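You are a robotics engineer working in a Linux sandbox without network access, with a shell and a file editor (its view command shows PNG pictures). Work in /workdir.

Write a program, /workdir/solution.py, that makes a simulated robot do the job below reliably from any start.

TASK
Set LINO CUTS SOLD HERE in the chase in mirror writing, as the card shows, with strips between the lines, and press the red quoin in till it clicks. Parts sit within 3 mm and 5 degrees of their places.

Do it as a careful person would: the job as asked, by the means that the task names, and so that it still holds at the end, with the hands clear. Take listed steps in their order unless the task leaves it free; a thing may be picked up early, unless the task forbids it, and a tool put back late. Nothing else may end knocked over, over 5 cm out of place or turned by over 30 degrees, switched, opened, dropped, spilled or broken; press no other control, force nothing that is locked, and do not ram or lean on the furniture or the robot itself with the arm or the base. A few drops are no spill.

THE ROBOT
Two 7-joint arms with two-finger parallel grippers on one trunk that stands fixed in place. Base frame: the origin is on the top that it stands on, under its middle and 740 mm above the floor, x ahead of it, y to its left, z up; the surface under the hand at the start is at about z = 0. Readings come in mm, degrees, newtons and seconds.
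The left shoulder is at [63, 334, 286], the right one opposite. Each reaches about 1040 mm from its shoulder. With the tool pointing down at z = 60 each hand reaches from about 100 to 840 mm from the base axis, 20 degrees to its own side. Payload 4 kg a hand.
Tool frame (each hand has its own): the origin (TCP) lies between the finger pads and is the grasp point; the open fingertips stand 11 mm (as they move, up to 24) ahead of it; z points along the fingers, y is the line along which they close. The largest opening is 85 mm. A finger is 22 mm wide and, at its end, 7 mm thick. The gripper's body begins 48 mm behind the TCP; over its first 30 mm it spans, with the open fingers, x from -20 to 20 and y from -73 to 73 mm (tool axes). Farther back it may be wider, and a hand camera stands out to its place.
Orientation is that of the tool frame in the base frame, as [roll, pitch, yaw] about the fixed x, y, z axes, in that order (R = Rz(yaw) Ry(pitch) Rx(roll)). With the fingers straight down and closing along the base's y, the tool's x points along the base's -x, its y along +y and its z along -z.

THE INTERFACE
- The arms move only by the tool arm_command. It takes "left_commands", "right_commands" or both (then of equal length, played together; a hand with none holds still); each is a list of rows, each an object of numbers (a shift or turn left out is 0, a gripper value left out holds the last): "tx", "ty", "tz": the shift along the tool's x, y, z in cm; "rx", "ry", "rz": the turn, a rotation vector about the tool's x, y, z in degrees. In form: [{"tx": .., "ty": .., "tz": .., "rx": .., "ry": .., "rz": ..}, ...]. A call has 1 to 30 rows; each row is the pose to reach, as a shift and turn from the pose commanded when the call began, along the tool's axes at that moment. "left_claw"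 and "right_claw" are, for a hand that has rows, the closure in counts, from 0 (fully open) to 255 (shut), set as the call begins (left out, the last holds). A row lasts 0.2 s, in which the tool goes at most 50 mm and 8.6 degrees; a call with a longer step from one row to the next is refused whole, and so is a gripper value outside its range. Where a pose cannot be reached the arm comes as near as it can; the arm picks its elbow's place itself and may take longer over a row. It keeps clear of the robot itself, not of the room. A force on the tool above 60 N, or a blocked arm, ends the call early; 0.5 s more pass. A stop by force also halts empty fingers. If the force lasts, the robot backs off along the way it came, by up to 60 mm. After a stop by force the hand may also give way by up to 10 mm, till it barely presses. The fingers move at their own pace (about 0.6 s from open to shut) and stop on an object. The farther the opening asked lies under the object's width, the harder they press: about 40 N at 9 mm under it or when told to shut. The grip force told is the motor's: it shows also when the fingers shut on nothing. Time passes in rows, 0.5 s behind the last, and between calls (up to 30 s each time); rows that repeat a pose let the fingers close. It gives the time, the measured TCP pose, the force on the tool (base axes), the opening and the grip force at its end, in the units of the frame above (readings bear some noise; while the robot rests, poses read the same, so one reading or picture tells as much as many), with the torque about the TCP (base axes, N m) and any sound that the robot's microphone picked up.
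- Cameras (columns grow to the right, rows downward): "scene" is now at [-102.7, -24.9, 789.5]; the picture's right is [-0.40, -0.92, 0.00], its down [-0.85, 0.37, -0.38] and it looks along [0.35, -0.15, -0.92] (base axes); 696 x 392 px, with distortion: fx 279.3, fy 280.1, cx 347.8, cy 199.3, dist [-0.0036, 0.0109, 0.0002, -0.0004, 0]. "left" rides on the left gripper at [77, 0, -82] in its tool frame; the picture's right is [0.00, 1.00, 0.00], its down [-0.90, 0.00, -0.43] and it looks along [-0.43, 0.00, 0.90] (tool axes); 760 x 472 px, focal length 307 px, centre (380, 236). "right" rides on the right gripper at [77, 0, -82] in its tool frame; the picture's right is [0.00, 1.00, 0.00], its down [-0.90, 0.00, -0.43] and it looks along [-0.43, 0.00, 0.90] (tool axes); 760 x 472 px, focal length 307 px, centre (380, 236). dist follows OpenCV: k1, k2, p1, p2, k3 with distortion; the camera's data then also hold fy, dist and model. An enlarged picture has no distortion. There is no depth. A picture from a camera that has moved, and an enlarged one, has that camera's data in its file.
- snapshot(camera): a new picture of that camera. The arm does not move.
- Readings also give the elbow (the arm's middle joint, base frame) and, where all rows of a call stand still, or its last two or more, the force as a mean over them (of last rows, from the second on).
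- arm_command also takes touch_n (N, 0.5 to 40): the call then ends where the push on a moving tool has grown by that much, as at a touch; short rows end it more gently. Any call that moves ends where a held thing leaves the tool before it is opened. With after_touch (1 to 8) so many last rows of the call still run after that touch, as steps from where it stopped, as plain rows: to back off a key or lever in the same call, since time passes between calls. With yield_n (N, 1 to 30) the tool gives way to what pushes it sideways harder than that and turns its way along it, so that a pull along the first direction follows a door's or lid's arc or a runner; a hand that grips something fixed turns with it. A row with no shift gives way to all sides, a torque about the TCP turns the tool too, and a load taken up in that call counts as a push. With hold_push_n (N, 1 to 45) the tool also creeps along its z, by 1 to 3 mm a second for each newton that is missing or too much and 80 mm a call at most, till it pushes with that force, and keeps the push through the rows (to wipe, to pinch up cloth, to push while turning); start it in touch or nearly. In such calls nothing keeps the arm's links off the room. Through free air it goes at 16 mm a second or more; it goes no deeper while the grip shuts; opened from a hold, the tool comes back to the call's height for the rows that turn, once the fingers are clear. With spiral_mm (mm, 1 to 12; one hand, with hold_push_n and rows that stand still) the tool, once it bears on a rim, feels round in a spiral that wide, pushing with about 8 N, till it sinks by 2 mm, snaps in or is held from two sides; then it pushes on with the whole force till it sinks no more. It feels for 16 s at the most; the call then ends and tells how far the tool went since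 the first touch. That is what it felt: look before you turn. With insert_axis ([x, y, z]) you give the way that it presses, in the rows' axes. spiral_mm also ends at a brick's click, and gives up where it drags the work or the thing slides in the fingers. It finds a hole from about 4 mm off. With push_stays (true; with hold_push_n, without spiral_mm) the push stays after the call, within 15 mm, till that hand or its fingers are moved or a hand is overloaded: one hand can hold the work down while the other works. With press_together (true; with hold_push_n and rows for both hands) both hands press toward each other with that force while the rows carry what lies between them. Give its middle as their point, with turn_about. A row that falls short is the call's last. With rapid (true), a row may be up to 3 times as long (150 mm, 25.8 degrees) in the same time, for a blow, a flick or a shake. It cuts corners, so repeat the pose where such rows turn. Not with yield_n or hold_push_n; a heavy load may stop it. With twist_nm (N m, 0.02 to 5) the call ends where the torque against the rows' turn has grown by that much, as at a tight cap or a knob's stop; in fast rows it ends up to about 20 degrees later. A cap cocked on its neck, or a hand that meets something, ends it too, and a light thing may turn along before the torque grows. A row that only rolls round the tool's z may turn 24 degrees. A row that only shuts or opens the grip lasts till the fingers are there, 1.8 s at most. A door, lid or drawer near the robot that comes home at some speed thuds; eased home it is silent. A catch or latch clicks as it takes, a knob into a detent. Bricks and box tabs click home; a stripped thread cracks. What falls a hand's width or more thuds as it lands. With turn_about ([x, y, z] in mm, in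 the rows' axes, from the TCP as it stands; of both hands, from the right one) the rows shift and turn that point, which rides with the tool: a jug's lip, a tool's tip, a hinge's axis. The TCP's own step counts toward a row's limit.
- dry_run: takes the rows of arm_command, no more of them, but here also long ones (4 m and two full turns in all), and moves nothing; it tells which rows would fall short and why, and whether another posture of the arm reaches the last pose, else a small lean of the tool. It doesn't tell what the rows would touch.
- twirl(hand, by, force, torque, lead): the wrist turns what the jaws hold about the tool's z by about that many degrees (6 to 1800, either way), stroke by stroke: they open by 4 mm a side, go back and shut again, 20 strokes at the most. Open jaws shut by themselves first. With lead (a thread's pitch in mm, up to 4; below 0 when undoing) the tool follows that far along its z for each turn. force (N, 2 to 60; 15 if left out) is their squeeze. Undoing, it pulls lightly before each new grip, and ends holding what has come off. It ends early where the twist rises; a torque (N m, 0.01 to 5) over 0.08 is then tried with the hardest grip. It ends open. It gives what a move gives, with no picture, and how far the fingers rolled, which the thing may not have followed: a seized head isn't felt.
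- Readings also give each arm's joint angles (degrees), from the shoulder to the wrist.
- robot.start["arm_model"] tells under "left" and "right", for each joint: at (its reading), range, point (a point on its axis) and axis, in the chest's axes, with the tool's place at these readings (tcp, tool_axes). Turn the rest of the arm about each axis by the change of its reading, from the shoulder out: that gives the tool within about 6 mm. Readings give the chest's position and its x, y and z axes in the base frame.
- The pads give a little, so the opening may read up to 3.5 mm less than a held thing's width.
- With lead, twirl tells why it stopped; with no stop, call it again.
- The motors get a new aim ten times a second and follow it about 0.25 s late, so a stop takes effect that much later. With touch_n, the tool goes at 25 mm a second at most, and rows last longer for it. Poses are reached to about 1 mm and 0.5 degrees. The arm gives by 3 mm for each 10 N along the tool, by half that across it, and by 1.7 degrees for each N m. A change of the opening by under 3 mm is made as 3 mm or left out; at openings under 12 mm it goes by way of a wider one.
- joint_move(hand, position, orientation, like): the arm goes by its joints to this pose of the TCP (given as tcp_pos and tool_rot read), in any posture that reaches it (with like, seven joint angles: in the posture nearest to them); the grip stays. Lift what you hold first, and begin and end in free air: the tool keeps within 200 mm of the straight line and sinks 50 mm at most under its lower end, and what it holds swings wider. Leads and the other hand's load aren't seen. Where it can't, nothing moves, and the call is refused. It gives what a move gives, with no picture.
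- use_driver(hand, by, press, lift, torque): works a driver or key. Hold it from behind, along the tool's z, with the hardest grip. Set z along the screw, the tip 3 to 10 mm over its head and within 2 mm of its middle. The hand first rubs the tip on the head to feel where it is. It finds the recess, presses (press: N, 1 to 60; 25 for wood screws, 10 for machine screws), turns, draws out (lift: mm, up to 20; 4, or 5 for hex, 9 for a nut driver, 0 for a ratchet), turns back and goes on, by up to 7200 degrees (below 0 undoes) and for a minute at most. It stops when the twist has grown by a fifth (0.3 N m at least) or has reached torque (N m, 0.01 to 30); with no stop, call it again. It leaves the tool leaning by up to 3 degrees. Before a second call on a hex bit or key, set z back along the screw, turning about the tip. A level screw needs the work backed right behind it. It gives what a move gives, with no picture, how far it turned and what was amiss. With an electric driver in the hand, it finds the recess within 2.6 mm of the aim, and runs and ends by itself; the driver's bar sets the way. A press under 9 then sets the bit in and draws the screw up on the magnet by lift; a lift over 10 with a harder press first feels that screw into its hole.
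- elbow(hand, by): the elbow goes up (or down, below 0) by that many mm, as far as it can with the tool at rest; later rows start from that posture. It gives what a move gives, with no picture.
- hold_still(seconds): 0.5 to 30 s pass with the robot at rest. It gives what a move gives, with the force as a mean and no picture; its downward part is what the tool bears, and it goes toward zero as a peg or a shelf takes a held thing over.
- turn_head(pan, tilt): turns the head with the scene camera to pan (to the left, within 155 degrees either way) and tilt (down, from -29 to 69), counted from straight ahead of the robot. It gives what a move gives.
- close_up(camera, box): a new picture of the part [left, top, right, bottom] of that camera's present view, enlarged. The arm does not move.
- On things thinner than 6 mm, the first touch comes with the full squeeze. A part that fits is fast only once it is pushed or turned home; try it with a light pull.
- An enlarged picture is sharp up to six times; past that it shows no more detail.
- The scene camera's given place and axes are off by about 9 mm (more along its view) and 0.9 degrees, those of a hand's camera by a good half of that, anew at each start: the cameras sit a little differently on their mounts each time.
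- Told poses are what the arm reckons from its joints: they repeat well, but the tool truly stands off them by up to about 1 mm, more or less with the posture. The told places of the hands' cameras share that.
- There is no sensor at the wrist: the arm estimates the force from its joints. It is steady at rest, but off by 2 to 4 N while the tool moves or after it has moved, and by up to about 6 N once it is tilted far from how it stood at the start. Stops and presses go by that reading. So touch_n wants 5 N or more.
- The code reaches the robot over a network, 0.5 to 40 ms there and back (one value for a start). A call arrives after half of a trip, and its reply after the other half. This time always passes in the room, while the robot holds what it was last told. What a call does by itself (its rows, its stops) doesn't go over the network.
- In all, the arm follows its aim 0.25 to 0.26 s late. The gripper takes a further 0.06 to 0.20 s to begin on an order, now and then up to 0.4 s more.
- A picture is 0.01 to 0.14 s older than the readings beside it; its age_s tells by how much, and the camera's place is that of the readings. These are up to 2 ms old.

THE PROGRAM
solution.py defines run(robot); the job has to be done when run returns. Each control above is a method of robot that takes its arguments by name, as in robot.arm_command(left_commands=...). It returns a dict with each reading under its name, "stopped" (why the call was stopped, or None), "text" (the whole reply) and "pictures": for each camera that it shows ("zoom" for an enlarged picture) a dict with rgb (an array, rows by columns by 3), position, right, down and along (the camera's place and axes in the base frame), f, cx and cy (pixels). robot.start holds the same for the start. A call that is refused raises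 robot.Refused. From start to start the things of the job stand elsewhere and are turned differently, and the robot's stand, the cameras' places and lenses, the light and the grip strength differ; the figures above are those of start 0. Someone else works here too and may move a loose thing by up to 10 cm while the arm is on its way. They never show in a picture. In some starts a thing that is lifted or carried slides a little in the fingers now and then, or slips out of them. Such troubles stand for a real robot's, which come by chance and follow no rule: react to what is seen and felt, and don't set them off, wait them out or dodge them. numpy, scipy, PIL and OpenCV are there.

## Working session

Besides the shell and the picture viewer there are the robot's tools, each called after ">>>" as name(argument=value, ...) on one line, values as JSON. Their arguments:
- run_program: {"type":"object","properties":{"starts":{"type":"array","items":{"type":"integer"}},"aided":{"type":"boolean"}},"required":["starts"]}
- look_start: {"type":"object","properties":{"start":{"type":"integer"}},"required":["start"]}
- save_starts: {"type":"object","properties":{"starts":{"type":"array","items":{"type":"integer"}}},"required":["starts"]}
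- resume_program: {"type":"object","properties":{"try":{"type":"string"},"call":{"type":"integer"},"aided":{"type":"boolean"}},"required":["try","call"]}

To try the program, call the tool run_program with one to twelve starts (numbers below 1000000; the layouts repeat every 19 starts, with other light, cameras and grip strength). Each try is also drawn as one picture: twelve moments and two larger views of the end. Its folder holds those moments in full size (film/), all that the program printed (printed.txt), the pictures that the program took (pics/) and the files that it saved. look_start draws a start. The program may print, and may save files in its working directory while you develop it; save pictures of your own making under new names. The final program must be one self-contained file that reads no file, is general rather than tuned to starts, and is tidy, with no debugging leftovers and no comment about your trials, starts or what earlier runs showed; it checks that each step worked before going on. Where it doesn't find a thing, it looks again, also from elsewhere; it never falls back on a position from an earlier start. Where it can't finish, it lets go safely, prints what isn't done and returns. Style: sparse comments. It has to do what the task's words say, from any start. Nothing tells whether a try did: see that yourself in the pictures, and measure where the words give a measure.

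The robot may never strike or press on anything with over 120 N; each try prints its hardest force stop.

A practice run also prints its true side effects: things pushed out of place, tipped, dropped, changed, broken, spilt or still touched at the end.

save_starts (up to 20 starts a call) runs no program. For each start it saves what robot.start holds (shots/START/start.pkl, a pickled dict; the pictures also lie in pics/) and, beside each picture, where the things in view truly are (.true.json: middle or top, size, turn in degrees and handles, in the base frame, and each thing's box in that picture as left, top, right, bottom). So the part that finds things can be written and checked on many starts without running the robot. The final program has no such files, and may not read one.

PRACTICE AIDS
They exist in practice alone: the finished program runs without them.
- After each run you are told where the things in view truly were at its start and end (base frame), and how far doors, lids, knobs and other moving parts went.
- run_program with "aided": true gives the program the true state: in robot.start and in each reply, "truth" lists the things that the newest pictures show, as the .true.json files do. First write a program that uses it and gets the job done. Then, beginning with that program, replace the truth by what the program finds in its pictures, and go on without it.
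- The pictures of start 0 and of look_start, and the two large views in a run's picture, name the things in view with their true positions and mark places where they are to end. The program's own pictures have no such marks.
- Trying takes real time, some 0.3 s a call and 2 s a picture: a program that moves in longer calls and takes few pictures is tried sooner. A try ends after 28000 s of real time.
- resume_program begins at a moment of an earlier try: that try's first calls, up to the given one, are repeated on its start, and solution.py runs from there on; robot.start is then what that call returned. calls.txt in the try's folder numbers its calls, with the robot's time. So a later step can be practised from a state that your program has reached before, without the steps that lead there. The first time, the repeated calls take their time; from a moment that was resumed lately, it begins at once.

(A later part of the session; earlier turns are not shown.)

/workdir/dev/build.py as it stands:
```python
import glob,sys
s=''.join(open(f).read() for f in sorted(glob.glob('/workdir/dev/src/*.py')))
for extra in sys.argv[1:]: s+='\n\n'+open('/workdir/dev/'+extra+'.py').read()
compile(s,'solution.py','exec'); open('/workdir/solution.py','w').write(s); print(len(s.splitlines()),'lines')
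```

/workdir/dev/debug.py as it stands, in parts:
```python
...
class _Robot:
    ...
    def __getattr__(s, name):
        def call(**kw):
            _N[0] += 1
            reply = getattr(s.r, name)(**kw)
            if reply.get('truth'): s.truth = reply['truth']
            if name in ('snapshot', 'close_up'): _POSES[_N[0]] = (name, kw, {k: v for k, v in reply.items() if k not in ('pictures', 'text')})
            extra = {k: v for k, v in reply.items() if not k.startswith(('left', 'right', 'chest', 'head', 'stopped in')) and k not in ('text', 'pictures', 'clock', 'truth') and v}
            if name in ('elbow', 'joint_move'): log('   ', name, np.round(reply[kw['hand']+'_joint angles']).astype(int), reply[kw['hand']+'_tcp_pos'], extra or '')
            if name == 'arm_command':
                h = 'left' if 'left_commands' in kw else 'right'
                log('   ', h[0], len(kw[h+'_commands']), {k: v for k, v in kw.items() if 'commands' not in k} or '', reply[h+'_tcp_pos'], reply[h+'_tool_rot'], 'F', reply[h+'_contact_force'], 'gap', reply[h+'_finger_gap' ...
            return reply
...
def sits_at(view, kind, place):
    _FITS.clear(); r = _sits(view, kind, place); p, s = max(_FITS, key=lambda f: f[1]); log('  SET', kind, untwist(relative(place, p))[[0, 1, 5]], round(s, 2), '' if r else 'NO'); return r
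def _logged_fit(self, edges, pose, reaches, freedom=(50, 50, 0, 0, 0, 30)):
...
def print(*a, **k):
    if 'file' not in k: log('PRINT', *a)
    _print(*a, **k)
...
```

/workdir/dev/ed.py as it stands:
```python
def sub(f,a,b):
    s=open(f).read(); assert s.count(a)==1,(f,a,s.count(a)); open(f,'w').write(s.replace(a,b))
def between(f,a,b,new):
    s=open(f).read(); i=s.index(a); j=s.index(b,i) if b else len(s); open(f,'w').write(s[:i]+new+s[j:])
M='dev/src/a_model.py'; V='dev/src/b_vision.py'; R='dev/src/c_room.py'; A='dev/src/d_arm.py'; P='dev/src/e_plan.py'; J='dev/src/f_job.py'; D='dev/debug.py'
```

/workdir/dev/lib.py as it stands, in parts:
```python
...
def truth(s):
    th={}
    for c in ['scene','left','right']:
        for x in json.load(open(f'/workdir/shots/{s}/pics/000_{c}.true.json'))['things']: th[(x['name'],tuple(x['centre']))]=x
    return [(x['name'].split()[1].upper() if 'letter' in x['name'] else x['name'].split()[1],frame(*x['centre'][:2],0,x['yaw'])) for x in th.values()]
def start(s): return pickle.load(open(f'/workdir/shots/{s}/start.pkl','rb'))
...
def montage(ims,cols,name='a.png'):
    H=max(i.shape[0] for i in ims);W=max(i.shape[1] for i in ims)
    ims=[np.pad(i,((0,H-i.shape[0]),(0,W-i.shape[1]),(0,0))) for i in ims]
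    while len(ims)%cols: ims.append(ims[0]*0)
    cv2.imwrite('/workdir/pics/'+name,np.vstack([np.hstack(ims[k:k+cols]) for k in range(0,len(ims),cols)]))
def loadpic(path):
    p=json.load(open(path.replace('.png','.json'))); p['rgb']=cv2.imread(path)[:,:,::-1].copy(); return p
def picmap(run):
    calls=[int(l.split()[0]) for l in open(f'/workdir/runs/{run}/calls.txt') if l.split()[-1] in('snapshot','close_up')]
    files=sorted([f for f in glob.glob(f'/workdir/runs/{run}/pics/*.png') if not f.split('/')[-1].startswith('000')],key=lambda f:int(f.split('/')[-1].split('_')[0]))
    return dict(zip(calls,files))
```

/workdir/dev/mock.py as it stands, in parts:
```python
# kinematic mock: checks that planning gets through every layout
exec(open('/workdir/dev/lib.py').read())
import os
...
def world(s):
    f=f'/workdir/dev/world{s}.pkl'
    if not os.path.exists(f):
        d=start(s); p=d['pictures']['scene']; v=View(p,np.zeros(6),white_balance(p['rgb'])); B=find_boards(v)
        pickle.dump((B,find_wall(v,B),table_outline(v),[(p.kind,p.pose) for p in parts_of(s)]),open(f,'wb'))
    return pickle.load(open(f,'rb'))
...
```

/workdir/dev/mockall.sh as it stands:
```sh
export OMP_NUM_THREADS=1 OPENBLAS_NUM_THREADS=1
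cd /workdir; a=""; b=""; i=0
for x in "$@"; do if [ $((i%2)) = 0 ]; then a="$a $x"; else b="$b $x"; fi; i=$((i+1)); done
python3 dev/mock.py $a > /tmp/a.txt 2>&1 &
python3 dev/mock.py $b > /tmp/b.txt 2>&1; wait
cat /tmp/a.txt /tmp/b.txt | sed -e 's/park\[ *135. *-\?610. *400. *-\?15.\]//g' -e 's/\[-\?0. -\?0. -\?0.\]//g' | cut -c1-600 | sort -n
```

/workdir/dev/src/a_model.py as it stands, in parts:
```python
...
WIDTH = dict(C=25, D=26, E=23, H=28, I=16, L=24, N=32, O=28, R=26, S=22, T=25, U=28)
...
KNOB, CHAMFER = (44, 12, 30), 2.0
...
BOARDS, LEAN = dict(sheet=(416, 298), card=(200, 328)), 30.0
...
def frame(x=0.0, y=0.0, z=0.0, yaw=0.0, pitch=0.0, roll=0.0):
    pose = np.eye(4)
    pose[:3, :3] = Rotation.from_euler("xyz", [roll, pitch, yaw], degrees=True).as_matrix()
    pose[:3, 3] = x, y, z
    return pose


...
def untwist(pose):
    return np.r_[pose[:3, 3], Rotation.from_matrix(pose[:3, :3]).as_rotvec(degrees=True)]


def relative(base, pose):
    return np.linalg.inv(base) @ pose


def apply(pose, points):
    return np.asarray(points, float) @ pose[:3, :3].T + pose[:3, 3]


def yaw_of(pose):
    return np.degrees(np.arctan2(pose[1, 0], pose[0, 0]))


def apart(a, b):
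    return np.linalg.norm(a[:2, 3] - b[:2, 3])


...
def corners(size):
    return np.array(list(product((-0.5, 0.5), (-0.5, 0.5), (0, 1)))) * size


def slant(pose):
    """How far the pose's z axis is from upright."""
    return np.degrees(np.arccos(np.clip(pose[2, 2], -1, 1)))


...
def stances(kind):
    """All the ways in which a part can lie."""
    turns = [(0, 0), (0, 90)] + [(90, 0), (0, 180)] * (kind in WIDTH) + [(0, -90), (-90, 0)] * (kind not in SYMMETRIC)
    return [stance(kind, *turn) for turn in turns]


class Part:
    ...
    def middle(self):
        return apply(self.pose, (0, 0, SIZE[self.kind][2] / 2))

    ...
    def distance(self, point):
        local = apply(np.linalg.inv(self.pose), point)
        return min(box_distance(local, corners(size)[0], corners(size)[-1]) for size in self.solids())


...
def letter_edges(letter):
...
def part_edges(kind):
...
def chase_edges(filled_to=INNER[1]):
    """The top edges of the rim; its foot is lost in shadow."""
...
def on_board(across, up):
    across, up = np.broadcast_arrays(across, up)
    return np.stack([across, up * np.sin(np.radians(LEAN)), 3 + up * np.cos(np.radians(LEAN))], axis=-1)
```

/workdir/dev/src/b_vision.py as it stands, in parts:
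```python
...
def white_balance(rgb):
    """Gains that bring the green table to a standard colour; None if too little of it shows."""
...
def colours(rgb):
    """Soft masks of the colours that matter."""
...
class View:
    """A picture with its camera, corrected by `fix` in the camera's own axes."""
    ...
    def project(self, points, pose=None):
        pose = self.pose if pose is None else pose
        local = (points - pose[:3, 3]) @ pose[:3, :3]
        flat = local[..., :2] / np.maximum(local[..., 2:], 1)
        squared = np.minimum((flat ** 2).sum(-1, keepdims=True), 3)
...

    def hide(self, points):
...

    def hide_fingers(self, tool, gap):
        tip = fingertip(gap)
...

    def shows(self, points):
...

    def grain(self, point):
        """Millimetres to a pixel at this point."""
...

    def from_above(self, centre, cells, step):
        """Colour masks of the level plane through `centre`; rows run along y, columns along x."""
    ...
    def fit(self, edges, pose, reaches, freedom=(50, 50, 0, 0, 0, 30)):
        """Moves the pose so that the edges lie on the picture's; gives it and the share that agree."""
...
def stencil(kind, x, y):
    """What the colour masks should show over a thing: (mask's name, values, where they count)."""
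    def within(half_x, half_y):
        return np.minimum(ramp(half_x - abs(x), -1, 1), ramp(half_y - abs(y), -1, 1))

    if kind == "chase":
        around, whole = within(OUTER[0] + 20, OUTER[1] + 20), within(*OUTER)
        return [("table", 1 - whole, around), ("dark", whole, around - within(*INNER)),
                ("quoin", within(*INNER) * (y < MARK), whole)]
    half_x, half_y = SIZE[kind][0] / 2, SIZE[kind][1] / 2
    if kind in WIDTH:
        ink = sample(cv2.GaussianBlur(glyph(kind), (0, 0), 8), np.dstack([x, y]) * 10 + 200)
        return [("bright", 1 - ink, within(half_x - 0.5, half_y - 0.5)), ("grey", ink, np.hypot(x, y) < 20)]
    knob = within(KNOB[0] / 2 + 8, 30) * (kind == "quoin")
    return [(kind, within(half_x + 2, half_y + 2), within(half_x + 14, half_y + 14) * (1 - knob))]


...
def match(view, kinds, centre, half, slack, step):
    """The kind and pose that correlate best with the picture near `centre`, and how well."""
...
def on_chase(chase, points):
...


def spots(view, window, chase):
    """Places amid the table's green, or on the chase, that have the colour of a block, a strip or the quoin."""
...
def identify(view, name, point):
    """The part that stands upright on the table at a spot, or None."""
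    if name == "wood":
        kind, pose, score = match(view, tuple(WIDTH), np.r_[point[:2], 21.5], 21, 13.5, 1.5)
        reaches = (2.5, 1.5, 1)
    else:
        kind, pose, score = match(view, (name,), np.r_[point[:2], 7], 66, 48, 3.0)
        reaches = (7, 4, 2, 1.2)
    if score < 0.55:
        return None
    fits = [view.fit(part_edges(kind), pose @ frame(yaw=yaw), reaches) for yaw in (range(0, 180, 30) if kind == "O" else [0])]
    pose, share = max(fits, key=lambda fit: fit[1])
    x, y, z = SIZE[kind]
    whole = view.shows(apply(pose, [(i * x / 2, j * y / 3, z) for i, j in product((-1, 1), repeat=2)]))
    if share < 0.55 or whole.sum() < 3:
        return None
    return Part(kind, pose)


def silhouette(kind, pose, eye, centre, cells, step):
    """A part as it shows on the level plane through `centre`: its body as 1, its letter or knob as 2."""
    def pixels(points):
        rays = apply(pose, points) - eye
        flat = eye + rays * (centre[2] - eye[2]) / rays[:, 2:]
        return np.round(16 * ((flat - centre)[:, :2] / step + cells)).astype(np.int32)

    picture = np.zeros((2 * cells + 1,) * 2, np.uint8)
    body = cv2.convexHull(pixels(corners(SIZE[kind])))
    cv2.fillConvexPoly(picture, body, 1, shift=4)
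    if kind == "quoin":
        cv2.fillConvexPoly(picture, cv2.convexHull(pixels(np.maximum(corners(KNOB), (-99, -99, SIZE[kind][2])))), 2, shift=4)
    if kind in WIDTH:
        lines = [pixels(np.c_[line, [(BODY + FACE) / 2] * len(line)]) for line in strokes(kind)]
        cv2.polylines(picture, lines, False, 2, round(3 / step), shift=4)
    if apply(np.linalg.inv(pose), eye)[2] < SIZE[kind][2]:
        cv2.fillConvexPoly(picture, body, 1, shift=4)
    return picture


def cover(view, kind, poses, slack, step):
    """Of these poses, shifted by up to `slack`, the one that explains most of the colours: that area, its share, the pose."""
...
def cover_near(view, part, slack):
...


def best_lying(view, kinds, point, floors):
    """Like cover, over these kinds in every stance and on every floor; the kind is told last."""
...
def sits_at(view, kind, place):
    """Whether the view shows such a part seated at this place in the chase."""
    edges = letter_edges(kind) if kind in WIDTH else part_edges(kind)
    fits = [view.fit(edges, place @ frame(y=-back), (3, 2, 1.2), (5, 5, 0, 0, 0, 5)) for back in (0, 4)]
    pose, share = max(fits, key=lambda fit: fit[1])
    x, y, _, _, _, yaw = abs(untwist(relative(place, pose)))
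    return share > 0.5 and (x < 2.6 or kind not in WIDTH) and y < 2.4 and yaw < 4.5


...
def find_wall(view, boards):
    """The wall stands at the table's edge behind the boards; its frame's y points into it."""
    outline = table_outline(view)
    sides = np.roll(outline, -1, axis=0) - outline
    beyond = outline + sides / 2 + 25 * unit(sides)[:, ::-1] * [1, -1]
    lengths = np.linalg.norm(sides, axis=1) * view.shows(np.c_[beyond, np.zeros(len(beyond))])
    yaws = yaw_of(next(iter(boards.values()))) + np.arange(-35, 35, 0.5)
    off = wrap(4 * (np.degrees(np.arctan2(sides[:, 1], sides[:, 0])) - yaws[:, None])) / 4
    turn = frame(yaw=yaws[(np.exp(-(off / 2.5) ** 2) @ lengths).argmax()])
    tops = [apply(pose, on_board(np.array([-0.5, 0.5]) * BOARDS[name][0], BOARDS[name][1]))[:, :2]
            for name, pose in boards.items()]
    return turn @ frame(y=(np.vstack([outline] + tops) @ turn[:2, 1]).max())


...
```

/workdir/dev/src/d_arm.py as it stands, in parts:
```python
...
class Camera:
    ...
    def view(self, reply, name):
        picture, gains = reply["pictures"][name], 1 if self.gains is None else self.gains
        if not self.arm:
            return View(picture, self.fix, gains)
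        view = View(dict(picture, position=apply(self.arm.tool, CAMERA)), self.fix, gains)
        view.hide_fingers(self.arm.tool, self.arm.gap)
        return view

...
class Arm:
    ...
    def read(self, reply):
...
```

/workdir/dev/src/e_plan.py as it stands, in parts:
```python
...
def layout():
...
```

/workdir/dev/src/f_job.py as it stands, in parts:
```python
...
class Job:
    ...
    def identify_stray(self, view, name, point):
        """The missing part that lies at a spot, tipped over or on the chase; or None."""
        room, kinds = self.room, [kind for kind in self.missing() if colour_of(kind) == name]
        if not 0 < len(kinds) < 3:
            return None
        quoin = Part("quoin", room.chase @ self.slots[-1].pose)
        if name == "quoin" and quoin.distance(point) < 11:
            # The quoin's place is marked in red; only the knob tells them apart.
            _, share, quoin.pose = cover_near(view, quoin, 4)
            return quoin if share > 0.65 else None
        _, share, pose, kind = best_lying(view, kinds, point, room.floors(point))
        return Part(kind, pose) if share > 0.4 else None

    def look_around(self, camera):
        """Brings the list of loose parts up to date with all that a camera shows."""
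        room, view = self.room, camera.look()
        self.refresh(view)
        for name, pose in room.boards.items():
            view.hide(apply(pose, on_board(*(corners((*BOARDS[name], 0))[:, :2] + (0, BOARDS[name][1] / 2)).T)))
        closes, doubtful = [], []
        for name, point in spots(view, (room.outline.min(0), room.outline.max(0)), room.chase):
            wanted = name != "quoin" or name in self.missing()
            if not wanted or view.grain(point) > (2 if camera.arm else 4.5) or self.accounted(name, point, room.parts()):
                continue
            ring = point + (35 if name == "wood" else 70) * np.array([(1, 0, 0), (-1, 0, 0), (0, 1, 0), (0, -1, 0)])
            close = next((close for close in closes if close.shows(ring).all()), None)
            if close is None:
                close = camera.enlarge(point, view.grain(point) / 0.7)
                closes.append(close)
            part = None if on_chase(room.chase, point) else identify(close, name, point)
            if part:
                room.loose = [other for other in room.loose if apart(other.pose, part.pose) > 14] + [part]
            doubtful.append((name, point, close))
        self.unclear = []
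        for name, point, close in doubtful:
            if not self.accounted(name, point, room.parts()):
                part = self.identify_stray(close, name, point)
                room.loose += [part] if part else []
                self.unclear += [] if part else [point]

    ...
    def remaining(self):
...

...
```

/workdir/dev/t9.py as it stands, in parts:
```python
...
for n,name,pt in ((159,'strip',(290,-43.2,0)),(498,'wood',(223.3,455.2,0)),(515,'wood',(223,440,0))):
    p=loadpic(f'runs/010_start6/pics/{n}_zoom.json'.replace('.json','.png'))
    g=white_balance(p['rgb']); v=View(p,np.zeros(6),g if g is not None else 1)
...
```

```bash
cd /workdir; cat > dev/t21.py <<'E'
# margin between the quoin's stances on the start pictures
exec(open('/workdir/dev/lib.py').read())
SIDE={1,2,3,7,8,10,11,15,16,18}; ims=[]
for s in range(19):
    d=start(s); ch=[x for k,x in truth(s) if k=='chase'][0]@frame(y=-16.3); B,W,O,_=pickle.load(open(f'/workdir/dev/world{s}.pkl','rb')); out=[]
    for h in ('scene','left','right'):
        p=d['pictures'][h]; g=white_balance(p['rgb'])
        if g is None: continue
        v=View(p,np.zeros(6),g)
        if h!='scene': v.hide_fingers(frame(*d[h+'_tcp_pos'],*d[h+'_tool_rot'][::-1]),85)
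        for name,pose in B.items(): v.hide(apply(pose, on_board(*(corners((*BOARDS[name], 0))[:, :2] + (0, BOARDS[name][1] / 2)).T)))
        seen=[]
        for n,q in spots(v,(O.min(0),O.max(0)),ch):
            if n=='quoin' and not on_chase(ch,q) and all(x.distance(q)>11 for x in seen):
                res=[]
                for lying in stances('quoin'):
                    poses=[frame(*q[:2],0,yaw)@lying for yaw in range(0,360,10)]
                    res.append(cover_near(v,Part('quoin',cover(v,'quoin',poses,48,2.0)[2]),4))
                b=max(res,key=lambda r:r[0]); seen.append(Part('quoin',b[2]))
                if b[1]<0.25: continue
                out.append(f'{h} g{v.grain(q):.1f} up {res[0][0]:.0f}/{res[0][1]:.2f} side {res[1][0]:.0f}/{res[1][1]:.2f}'+(' WRONG' if (b is res[1])!=(s in SIDE) else ''))
                if h!='scene':
                    u,w=v.project(seen[-1].middle()); r=75/v.grain(q)
                    M=np.array([[r/110,0,u-r],[0,r/110,w-r]])
                    im=cv2.warpAffine(v.rgb.clip(0,255).astype(np.uint8)[:,:,::-1],M,(220,220),flags=cv2.INTER_CUBIC|cv2.WARP_INVERSE_MAP)
                    c=colours(cv2.GaussianBlur(v.rgb,(0,0),0.5)); m=(np.dstack([c['grey'],c['table'],c['quoin']])*255).clip(0,255).astype(np.uint8)
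                    im2=cv2.warpAffine(m,M,(220,220),flags=cv2.INTER_LINEAR|cv2.WARP_INVERSE_MAP)
                    cv2.putText(im,f'{s}{h[0]}',(4,14),0,0.5,(0,255,255),1); ims+= [im,im2]
    print(s,'side' if s in SIDE else 'up  ',' | '.join(out))
montage(ims,8)
E
python3 dev/t21.py
```

```text
0 up   scene g3.4 up 1936/0.53 side 1445/0.40 | left g1.4 up 1527/0.55 side 442/0.14 | right g1.1 up 1526/0.62 side 169/0.07 | right g1.3 up 667/0.23 side 1408/0.48 WRONG
1 side scene g3.0 up 789/0.22 side 1868/0.53 | right g1.2 up 295/0.12 side 1939/0.82
2 side scene g3.2 up -574/-0.14 side 1298/0.32
3 side scene g3.7 up 867/0.28 side 382/0.12 WRONG | right g0.9 up 251/0.09 side 1975/0.82
4 up   scene g3.2 up 1455/0.41 side 930/0.26 | right g0.9 up 1530/0.60 side 136/0.05
5 up   scene g3.6 up 1858/0.50 side 1571/0.42 | right g0.8 up 1859/0.74 side 240/0.09
6 up   scene g2.7 up 1450/0.42 side 1140/0.33 | left g0.9 up 1609/0.57 side 501/0.16 | right g1.1 up 1493/0.55 side 277/0.10
7 side scene g3.2 up 304/0.10 side 1353/0.46 | right g1.2 up 822/0.29 side 1960/0.71
8 side scene g3.3 up -286/-0.09 side 1263/0.40 | right g1.0 up -234/-0.08 side 1949/0.71
9 up   left g1.7 up 1535/0.53 side 475/0.14 | right g1.5 up 2661/0.54 side 1532/0.32
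10 side scene g3.1 up -245/-0.09 side 1480/0.52 | left g0.9 up 840/0.19 side 1294/0.30 | right g1.1 up 861/0.33 side 1669/0.66
11 side scene g3.7 up 759/0.20 side 1939/0.51 | right g1.2 up -113/-0.05 side 1869/0.83
12 up   
13 up   scene g4.4 up 1175/0.39 side 410/0.11 | left g1.6 up 1199/0.43 side 549/0.19 | right g1.8 up 2043/0.49 side 1304/0.31
14 up   scene g2.9 up 1646/0.50 side 1277/0.39 | left g1.1 up 1687/0.58 side 631/0.20
15 side scene g3.1 up 1342/0.34 side 2684/0.70 | left g1.0 up 430/0.16 side 1153/0.37 | right g1.4 up 627/0.23 side 2146/0.79
16 side scene g3.2 up -137/-0.05 side 1621/0.64 | left g0.9 up -109/-0.03 side 1612/0.42 | right g1.1 up 680/0.25 side 1965/0.73
17 up   left g1.5 up 654/0.20 side 1405/0.46 WRONG | right g1.5 up 2916/0.58 side 1348/0.28
18 side scene g3.7 up 359/0.12 side 1662/0.52 | left g1.6 up 564/0.21 side 1402/0.52 | right g1.6 up 1532/0.40 side 2199/0.58
```

View /workdir/pics/a.png

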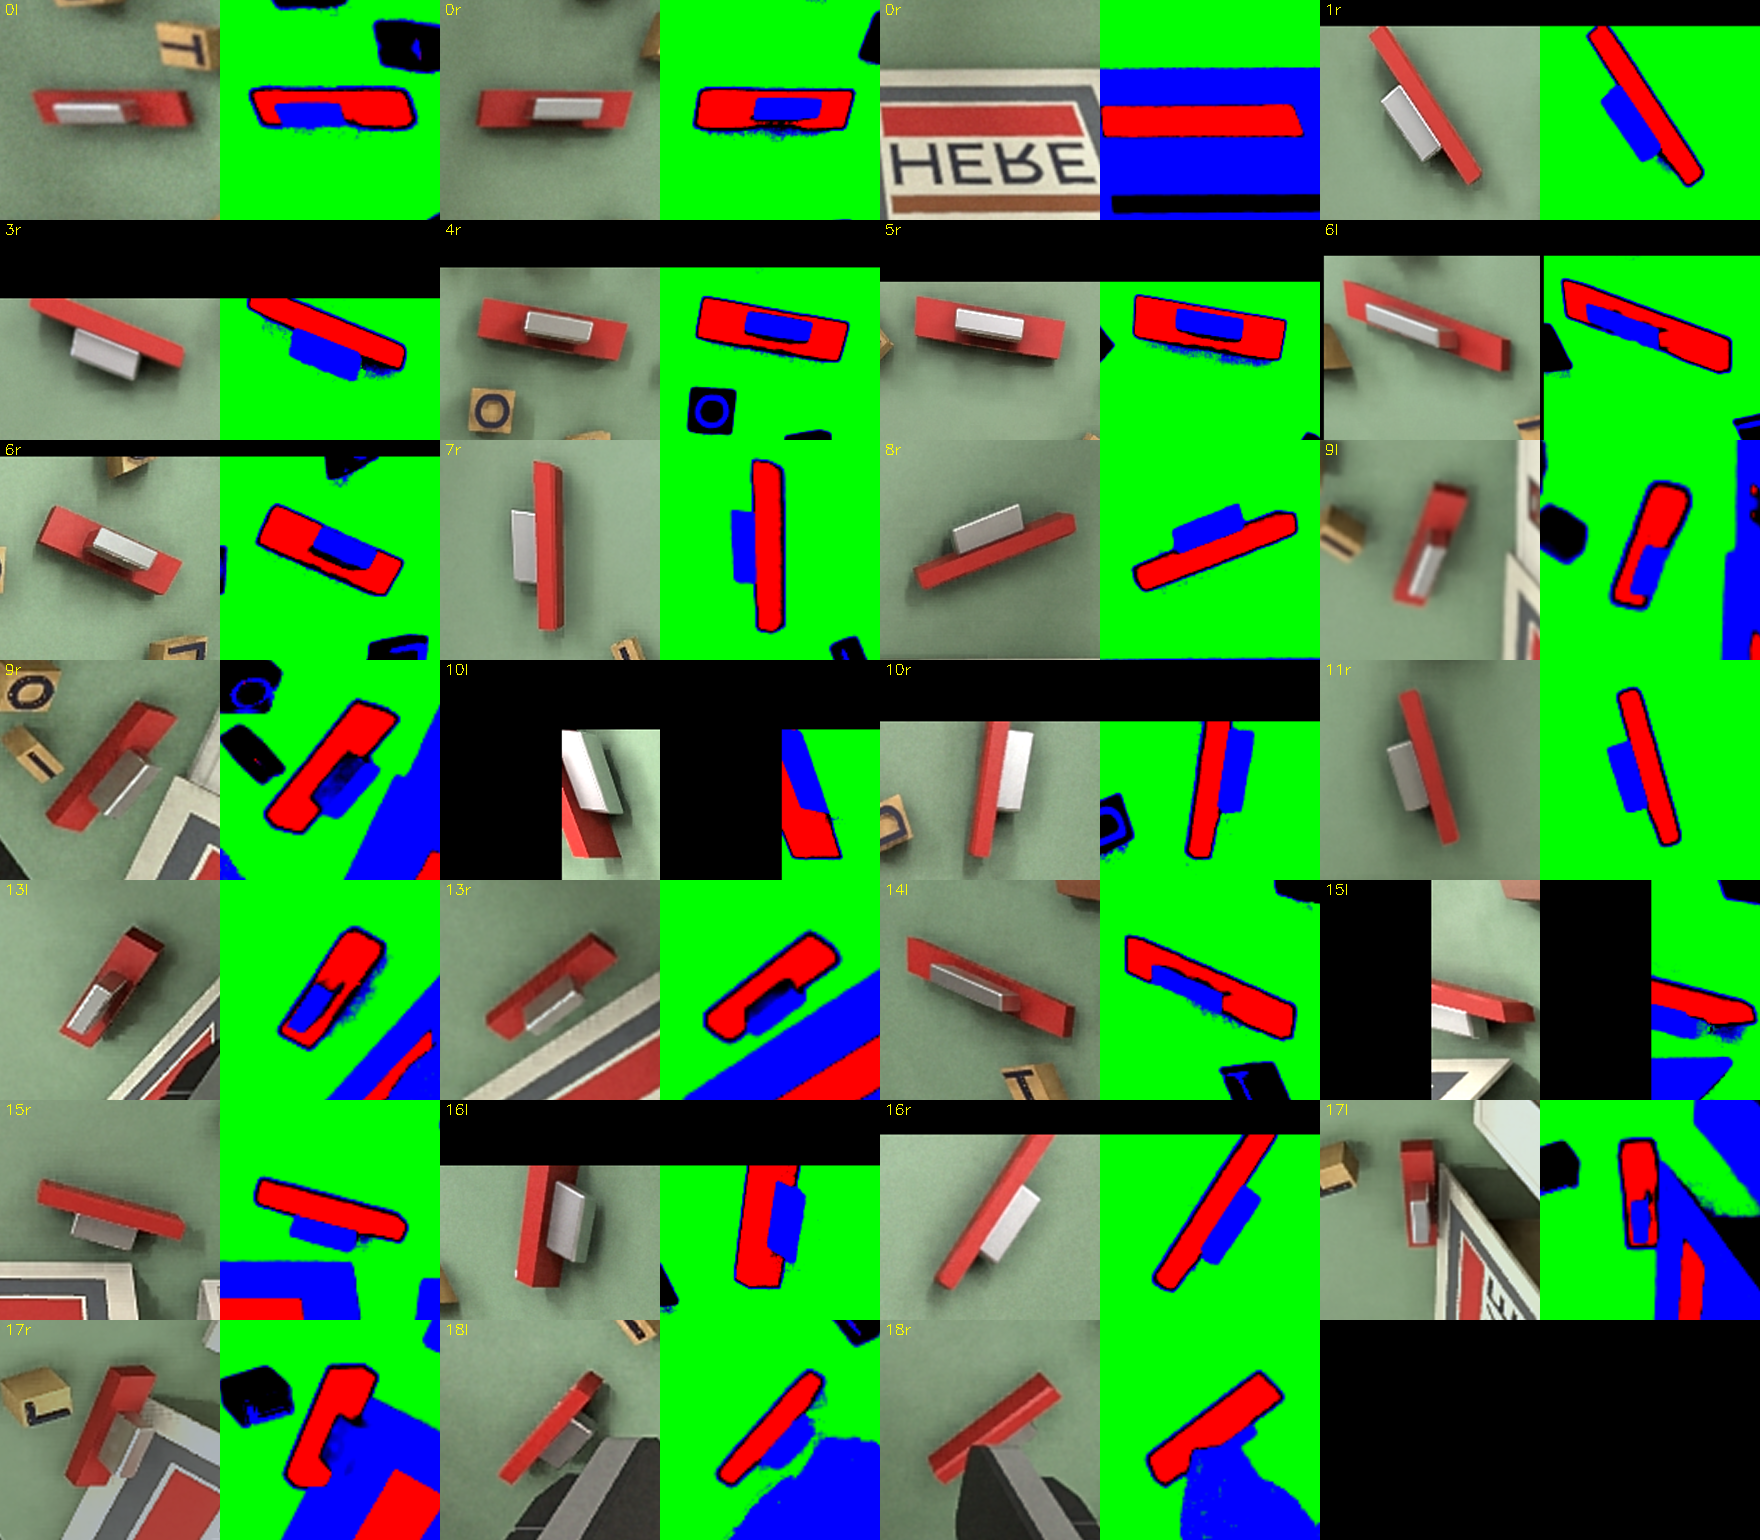

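```bash
cd /workdir; cat > dev/t22.py <<'E'
# quoin on its mark vs. empty mark
exec(open('/workdir/dev/lib.py').read())
ims=[]
for run,sel in (('015_start5',list(range(20,200,16))+list(range(-12,0))),('010_start6',list(range(-14,0,2)))):
    files=sorted([f for f in glob.glob(f'/workdir/runs/{run}/pics/*.png') if 'zoom' not in f and 'scene' not in f],key=lambda f:int(f.split('/')[-1].split('_')[0]))
    s=int(run.split('start')[1]); ch=[x for k,x in truth(s) if k=='chase'][0]@frame(y=-16.3)
    for i in sel:
        if i>=len(files): continue
        p=loadpic(files[i]); g=white_balance(p['rgb']); v=View(p,np.zeros(6),1 if g is None else g)
        c,sh=v.fit(chase_edges(-60),ch,(9,5,3,1.5))
        if sh<0.4: continue
        q=Part('quoin',c@layout()[-1].pose)
        if not v.shows(q.middle())[0]: continue
        a,share,pose=cover_near(v,q,4)
        top=v.from_above(apply(q.pose,(0,0,KNOB[2])),2,2.0)
        u,w=v.project(q.middle()); r=75/v.grain(q.middle()); M=np.array([[r/110,0,u-r],[0,r/110,w-r]])
        im=cv2.warpAffine(v.rgb.clip(0,255).astype(np.uint8)[:,:,::-1],M,(220,220),flags=cv2.INTER_CUBIC|cv2.WARP_INVERSE_MAP)
        cv2.putText(im,f'{share:.2f} r{top["quoin"].mean():.1f} p{top["paper"].mean():.1f} {int(sits_at(v,"quoin",q.pose))}',(4,14),0,0.5,(0,255,255),1); ims.append(im)
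montage(ims,8)
E
python3 dev/t22.py
```

```text
(no output)
```

View /workdir/pics/a.png

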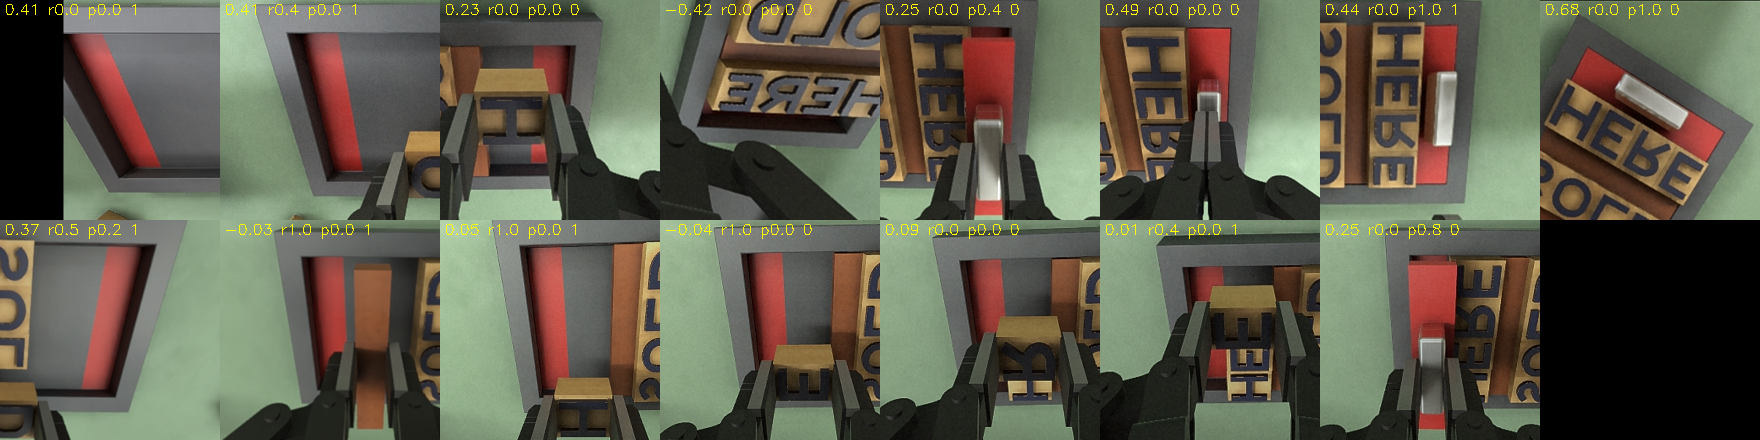

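```bash
cd /workdir; python3 - <<'E'
exec(open('dev/ed.py').read())
sub(V,'''    if name == "wood":
        kind, pose, score = match(view, tuple(WIDTH), np.r_[point[:2], 21.5], 21, 13.5, 1.5)
        reaches = (2.5, 1.5, 1)
    else:
        kind, pose, score = match(view, (name,), np.r_[point[:2], 7], 66, 48, 3.0)
        reaches = (7, 4, 2, 1.2)
    if score < 0.55:
        return None
''','''    if name == "wood":
        kind, pose, score = match(view, tuple(WIDTH), np.r_[point[:2], 21.5], 21, 13.5, 1.5)
        likely, reaches = score > 0.55, (2.5, 1.5, 1)
    elif name == "strip":
        kind, pose, score = match(view, (name,), np.r_[point[:2], 7], 66, 48, 3.0)
        likely, reaches = score > 0.55, (7, 4, 2, 1.2)
    else:
        _, share, pose, kind = best_lying(view, [name], point, (0,))
        likely, reaches = share > 0.35 and slant(pose) < 45, (4, 2, 1.2)
    if not likely:
        return None
''')
sub(V,'''    knob = within(KNOB[0] / 2 + 8, 30) * (kind == "quoin")
    return [(kind, within(half_x + 2, half_y + 2), within(half_x + 14, half_y + 14) * (1 - knob))]
''','''    return [(kind, within(half_x + 2, half_y + 2), within(half_x + 14, half_y + 14))]
''')
sub(V,'''    edges = letter_edges(kind) if kind in WIDTH else part_edges(kind)
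    fits''','''    if kind == "quoin":
        # Its place is marked in red, so it is known by its bright knob.
        return view.from_above(apply(place, (0, 0, KNOB[2])), 2, 1.5)["paper"].mean() > 0.6
    edges = letter_edges(kind) if kind in WIDTH else part_edges(kind)
    fits''')
sub(J,'''            # The quoin's place is marked in red; only the knob tells them apart.
            _, share, quoin.pose = cover_near(view, quoin, 4)
            return quoin if share > 0.65 else None
''','''            return quoin if len(self.remaining()) == 1 and sits_at(view, name, quoin.pose) else None
''')
sub(J,'''            view.hide(apply(pose, on_board(*(corners((*BOARDS[name], 0))[:, :2] + (0, BOARDS[name][1] / 2)).T)))
''','''            view.hide(board_corners(name, pose))
''')
sub(M,'''    return np.stack([across, up * np.sin(np.radians(LEAN)), 3 + up * np.cos(np.radians(LEAN))], axis=-1)
''','''    return np.stack([across, up * np.sin(np.radians(LEAN)), 3 + up * np.cos(np.radians(LEAN))], axis=-1)


def board_corners(name, pose):
    width, height = BOARDS[name]
    return apply(pose, on_board(np.array([-0.5, 0.5, -0.5, 0.5]) * width, np.array([0, 0, height, height])))
''')
sub(V,'''    tops = [apply(pose, on_board(np.array([-0.5, 0.5]) * BOARDS[name][0], BOARDS[name][1]))[:, :2]
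            for name, pose in boards.items()]
''','''    tops = [board_corners(name, pose)[:, :2] for name, pose in boards.items()]
''')
sub(D,"_FITS.clear(); r = _sits(view, kind, place); p, s = max(_FITS, key=lambda f: f[1]);","_FITS.clear(); r = _sits(view, kind, place); p, s = max(_FITS, key=lambda f: f[1], default=(place, 0));")
E
sed -i "s/for name,pose in B.items(): v.hide(.*/for name,pose in B.items(): v.hide(board_corners(name,pose))/" dev/t20.py dev/t21.py
cat > dev/t23.py <<'E'
exec(open('/workdir/dev/lib.py').read())
SIDE={1,2,3,7,8,10,11,15,16,18}
for s in range(19):
    d=start(s); ch=[x for k,x in truth(s) if k=='chase'][0]@frame(y=-16.3); B,W,O,_=pickle.load(open(f'/workdir/dev/world{s}.pkl','rb')); out=[]
    for h in ('left','right'):
        p=d['pictures'][h]; g=white_balance(p['rgb'])
        if g is None: continue
        v=View(p,np.zeros(6),g); v.hide_fingers(frame(*d[h+'_tcp_pos'],*d[h+'_tool_rot'][::-1]),85)
        for name,pose in B.items(): v.hide(board_corners(name,pose))
        seen=[]
        for n,q in spots(v,(O.min(0),O.max(0)),ch):
            if n=='quoin' and not on_chase(ch,q) and all(x.distance(q)>11 for x in seen):
                t=time.time(); up=identify(v,n,q); t=time.time()-t; a,sh,pose,k=best_lying(v,['quoin'],q,(0,)); seen.append(Part(k,pose))
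                mid=seen[-1].middle()
                es=max(v.fit(part_edges('quoin'),frame(*mid[:2],0,yaw_of(pose))@frame(y=y),(2.5,1.5,1))[1] for y in (-6,0,6))
                out.append(f'{h} g{v.grain(q):.1f} up={bool(up)} {sh:.2f} edge {es:.2f} '+(f'd{untwist(relative(pose,up.pose))[[0,1,5]].round(1)}' if up else '')+f' t{t:.1f}')
    print(s,'side' if s in SIDE else 'up  ',' | '.join(out))
E
python3 dev/t23.py; grep -n MARK dev/src/*
```

```text
0 up   left g1.4 up=True 0.55 edge 0.59 d[ 3.2  1.7 -2.3] t0.2 | right g1.1 up=True 0.62 edge 1.00 d[ 0.8  0.7 -0.5] t0.2 | right g1.3 up=False 0.48 edge 0.60  t0.1
1 side right g1.2 up=False 0.82 edge 0.58  t0.1
2 side left g1.6 up=False 0.18 edge 0.35  t0.1 | right g1.6 up=False 0.11 edge 0.00  t0.1
3 side right g0.9 up=False 0.82 edge 0.60  t0.2
4 up   right g0.9 up=True 0.60 edge 1.00 d[ 0.4  0.  -0.5] t0.2
5 up   right g0.8 up=True 0.74 edge 0.82 d[-1.2  0.7 -0.1] t0.2
6 up   left g0.9 up=True 0.57 edge 1.00 d[ 1.5  1.4 -0. ] t0.2 | right g1.1 up=True 0.55 edge 0.82 d[-0.4 -1.3 -1.3] t0.2
7 side right g1.2 up=False 0.71 edge 0.54  t0.2
8 side right g1.0 up=False 0.71 edge 0.49  t0.2
9 up   left g1.7 up=True 0.53 edge 0.93 d[3.1 1.9 0.3] t0.2 | right g1.5 up=True 0.54 edge 1.00 d[0.4 3.7 0.6] t0.2
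10 side left g0.9 up=False 0.30 edge 0.83  t0.2 | right g1.1 up=False 0.66 edge 0.62  t0.2
11 side left g1.1 up=False 0.12 edge 0.00  t0.2 | right g1.2 up=False 0.83 edge 0.50  t0.2
12 up   left g1.8 up=False 0.22 edge 0.50  t0.2
13 up   left g1.6 up=True 0.43 edge 0.82 d[0.9 0.3 0.8] t0.2 | right g1.8 up=True 0.49 edge 0.95 d[ 0.3  2.8 -1. ] t0.2
14 up   left g1.1 up=True 0.58 edge 1.00 d[ 2.5  1.4 -0.3] t0.2 | right g0.9 up=False 0.17 edge 0.75  t0.2
15 side left g1.0 up=False 0.37 edge 0.38  t0.2 | right g1.4 up=False 0.79 edge 0.54  t0.2
16 side left g0.9 up=False 0.42 edge 0.39  t0.2 | right g1.1 up=False 0.73 edge 0.64  t0.2
17 up   left g1.5 up=False 0.46 edge 0.84  t0.2 | right g1.5 up=False 0.58 edge 0.00  t0.2
18 side left g1.6 up=False 0.52 edge 0.79  t0.2 | right g1.6 up=False 0.58 edge 0.65  t0.2
dev/src/a_model.py:25:MARK, HANDLE = -74.2, 142.0
dev/src/b_vision.py:134:                ("quoin", within(*INNER) * (y < MARK), whole)]
```

```bash
cd /workdir; time bash dev/mockall.sh 0 1 2 3 4 5 6 7 8 9
```

```text
0   park[164. 716. 380. -15.] park[ 164. -716.  380.   15.] cal5 cal5 lL/10 lL lI/10 lI rN/10 rN lO ls rC rU lT rS rs rS rO rO rL/20 rL rD rs - lE lR lE rq | rows 2799 calls 323 cpu 19
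1  [ 0. 30.  0.] park[164. 716. 380. -15.] park[ 164. -716.  380.   15.] cal5 cal5 rL rI lN lO ls rC/22 rC lU rT/10 rT rS rs rS/10 rS rO rL rD ls lH lE - - lq/30 lq | rows 2629 calls 298 cpu 15
2 [  0. -30. -30.] [ 0. 30.  0.] park[799. 200. 470.  80.] park[ 164. -716.  380.   15.] cal5 rL/20 rL rI rN rO rs rC rU rT rS rs rs rS rO/50 rO rL/20 rL rD rs/10 rs - rE rR - - | rows 2322 calls 286 cpu 13
3   park[164. 716. 380. -15.] park[ 164. -716.  380.   15.] cal5 cal5 - - rN rO/20 lO ls lC lU rT lS ls lS/20 lS rO/10 lO - rD ls lH/10 lH lE lR - rq lq/45 lq | rows 2651 calls 302 cpu 18
4   park[164. 716. 380. -15.] park[ 164. -716.  380.   15.] cal5 cal5 rL lI lN rO ls lC/10 lC lU rT rS ls rS/10 lS rO lO rL/10 lL lD ls/10 ls - lE lR - rq lq | rows 2904 calls 331 cpu 17
5   park[164. 716. 380. -15.] park[ 164. -716.  380.   15.] cal5 cal5 rL - rN rO rs rC/10 rC lU - lS ls lS rO lO rL/10 lL - rs ls rH/10 lH rE lE lR - rq lq | rows 2869 calls 328 cpu 19
6  [ -0. -60.   0.] park[164. 716. 380. -15.] park[ 164. -716.  380.   15.] cal5 cal5 rL rI lN lO ls lC/10 lC lU rT lS rs rS/10 rS rO lL lD ls rH rE - - rq | rows 2519 calls 284 cpu 11
7   park[164. 716. 380. -15.] park[ 164. -716.  380.   15.] cal5 cal5 rL rI lN lO rs lC rU/10 rU rT rS rs rS lO/30 rO lL rD/10 rD ls - rE - - lq/30 lq | rows 2632 calls 299 cpu 16
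8   park[164. 716. 380. -15.] park[ 164. -716.  380.   15.] cal5 cal5 lL/10 lL rO/14 lI/41 lI rN/10 rN rO ls lC lU rT/20 rT rS ls lS lO/40 lO - rD ls lH lE lR - lq/45 lq | rows 3096 calls 351 cpu 30
9 [ 30. -30.   0.] [-30.   0.   0.] park[784. 136. 470.  75.] park[ 164. -716.  380.   15.] cal5 rL rI/20 rI rN rO rs rC rC rU rT/20 rT rS rs rS/10 rS rO/60 rO rL rD rs - rE - - rq/22 rq | rows 2496 calls 303 cpu 16
real	1m30.651s
user	2m51.450s
sys	0m2.165s
```

```bash
cd /workdir; time bash dev/mockall.sh 10 11 12 13 14 15 16 17 18 18:1 13:1 9:1 12:1 17:1; python3 dev/build.py debug; python3 -c "
exec(open('solution.py').read())"; rm -f log.txt
```

```text
9 [ 30. -30.   0.] [-30.   0.   0.] park[784. 136. 470.  75.] park[ 164. -716.  380.   15.] cal5 rL rI/20 rI rN rO rs rC rU rT/20 rT rS rs rS/10 rS rO/50 rO rL rD rs - rE - - lq/15 rq/60 rq | rows 2308 calls 307 cpu 14
10  [-30.  60.   0.] park[164. 716. 380. -15.] park[ 164. -716.  380.   15.] cal5 cal5 rL rI lN/10 lN lO ls lC rU lT/10 lT lS rs rS lO/20 rO rL/20 rL rD ls - - - - lq/30 lq | rows 2742 calls 299 cpu 16
11   park[164. 716. 380. -15.] park[ 164. -716.  380.   15.] cal5 cal5 rL rI rN rO rs rC rU lT/10 lT lS ls rS/10 lS rO/20 lO lL lD rs - rE - - lq/45 lq | rows 2495 calls 287 cpu 12
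12 [ -0. -30.   0.] [ 0. 30.  0.] park[927. 177. 470.  80.] park[ 164. -716.  380.   15.] cal5 rL rI/20 rI rN rO rs rC rU rT rS rs rS rO/30 rO rL/50 rL rD rs rH rE rR - - | rows 2188 calls 269 cpu 9
12 [ -0. -30.   0.] [ 0. 30.  0.] park[927. 177. 470.  80.] park[ 164. -716.  380.   15.] cal5 rL rI/20 rI rN rO rs rC rU rT rS rs rS rO/30 rO rL/50 rL rD rs rH rE/10 rE rR - - | rows 2291 calls 286 cpu 11
13   park[333. 231. 400.  70.] park[ 164. -716.  380.   15.] cal5 cal5 rL rI lN rO rs lC/10 lC lU rT rS rs lS rO lL rD ls - rE lR - rq/15 lq/45 lq | rows 2614 calls 382 cpu 11
13   park[333. 231. 400.  70.] park[ 164. -716.  380.   15.] cal5 cal5 rL rI lN rO rs lC/10 rC rU rT rS rs lS rO lL rD ls - rE lR - rq | rows 2353 calls 331 cpu 8
14  [ 0. 30.  0.] park[164. 716. 380. -15.] park[ 164. -716.  380.   15.] cal5 cal5 lL lI lN rO rs rC lU lT rT rS rs lS lO lL/10 rL lD/10 rD rs - rE - - rq/6 | rows 2570 calls 286 cpu 12
15   park[164. 716. 380. -15.] park[ 164. -716.  380.   15.] cal5 cal5 rL lI lN rO rs lC/10 lC lU lT rS rs rS lO/10 lO - lD ls lH rE/10 lE lR - lq/45 lq | rows 2520 calls 298 cpu 12
16  [-0. 90. -0.] park[164. 716. 380. -15.] park[ 164. -716.  380.   15.] cal5 cal5 rL lI rN rO rs lC lU lT lS ls - lO/10 rO rL rD rs rH rE lR - rq/30 rq | rows 2485 calls 279 cpu 10
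17 [  0. -30.   0.] [ 0. 30.  0.] park[937. 253. 470.  85.] park[ 164. -716.  380.   15.] cal5 rL rI/20 rI rN rO rs rC rU rT/40 rT rS rs rS rO rL/20 rL rD/10 rD rs rH rE rR - rq/45 rq/30 rq | rows 2811 calls 334 cpu 18
17 [  0. -30.   0.] [ 0. 30.  0.] park[937. 253. 470.  85.] park[ 164. -716.  380.   15.] cal5 rL rI/20 rI rN rO rs rC rU rT/50 rT rS rs rS rO rL/20 rL rD/10 rD rs rH rE rR - rL/30 !!!no hand can get at the quoin [array([756., 183.])] | rows 2483 calls 307 cpu 16
18   park[423. 161. 380.  65.] park[ 164. -716.  380.   15.] cal5 cal5 lL rI lN/20 lN rO rs lC/20 lC rU rT rS/20 rS rs lS/30 lS rO rL/10 rL rD rs lH lE - lE rq/45 lq | rows 2872 calls 429 cpu 20
18   park[423. 161. 380.  65.] park[ 164. -716.  380.   15.] cal5 cal5 rL rI lN/20 lN rO rs lC/20 lC rU rT rS/10 rS rs lS/40 lS rO rL/10 rL rD rs lH lE - lE rq/30 lq | rows 2843 calls 415 cpu 18
1742 lines
real	1m38.860s
user	3m3.200s
sys	0m2.842s
```

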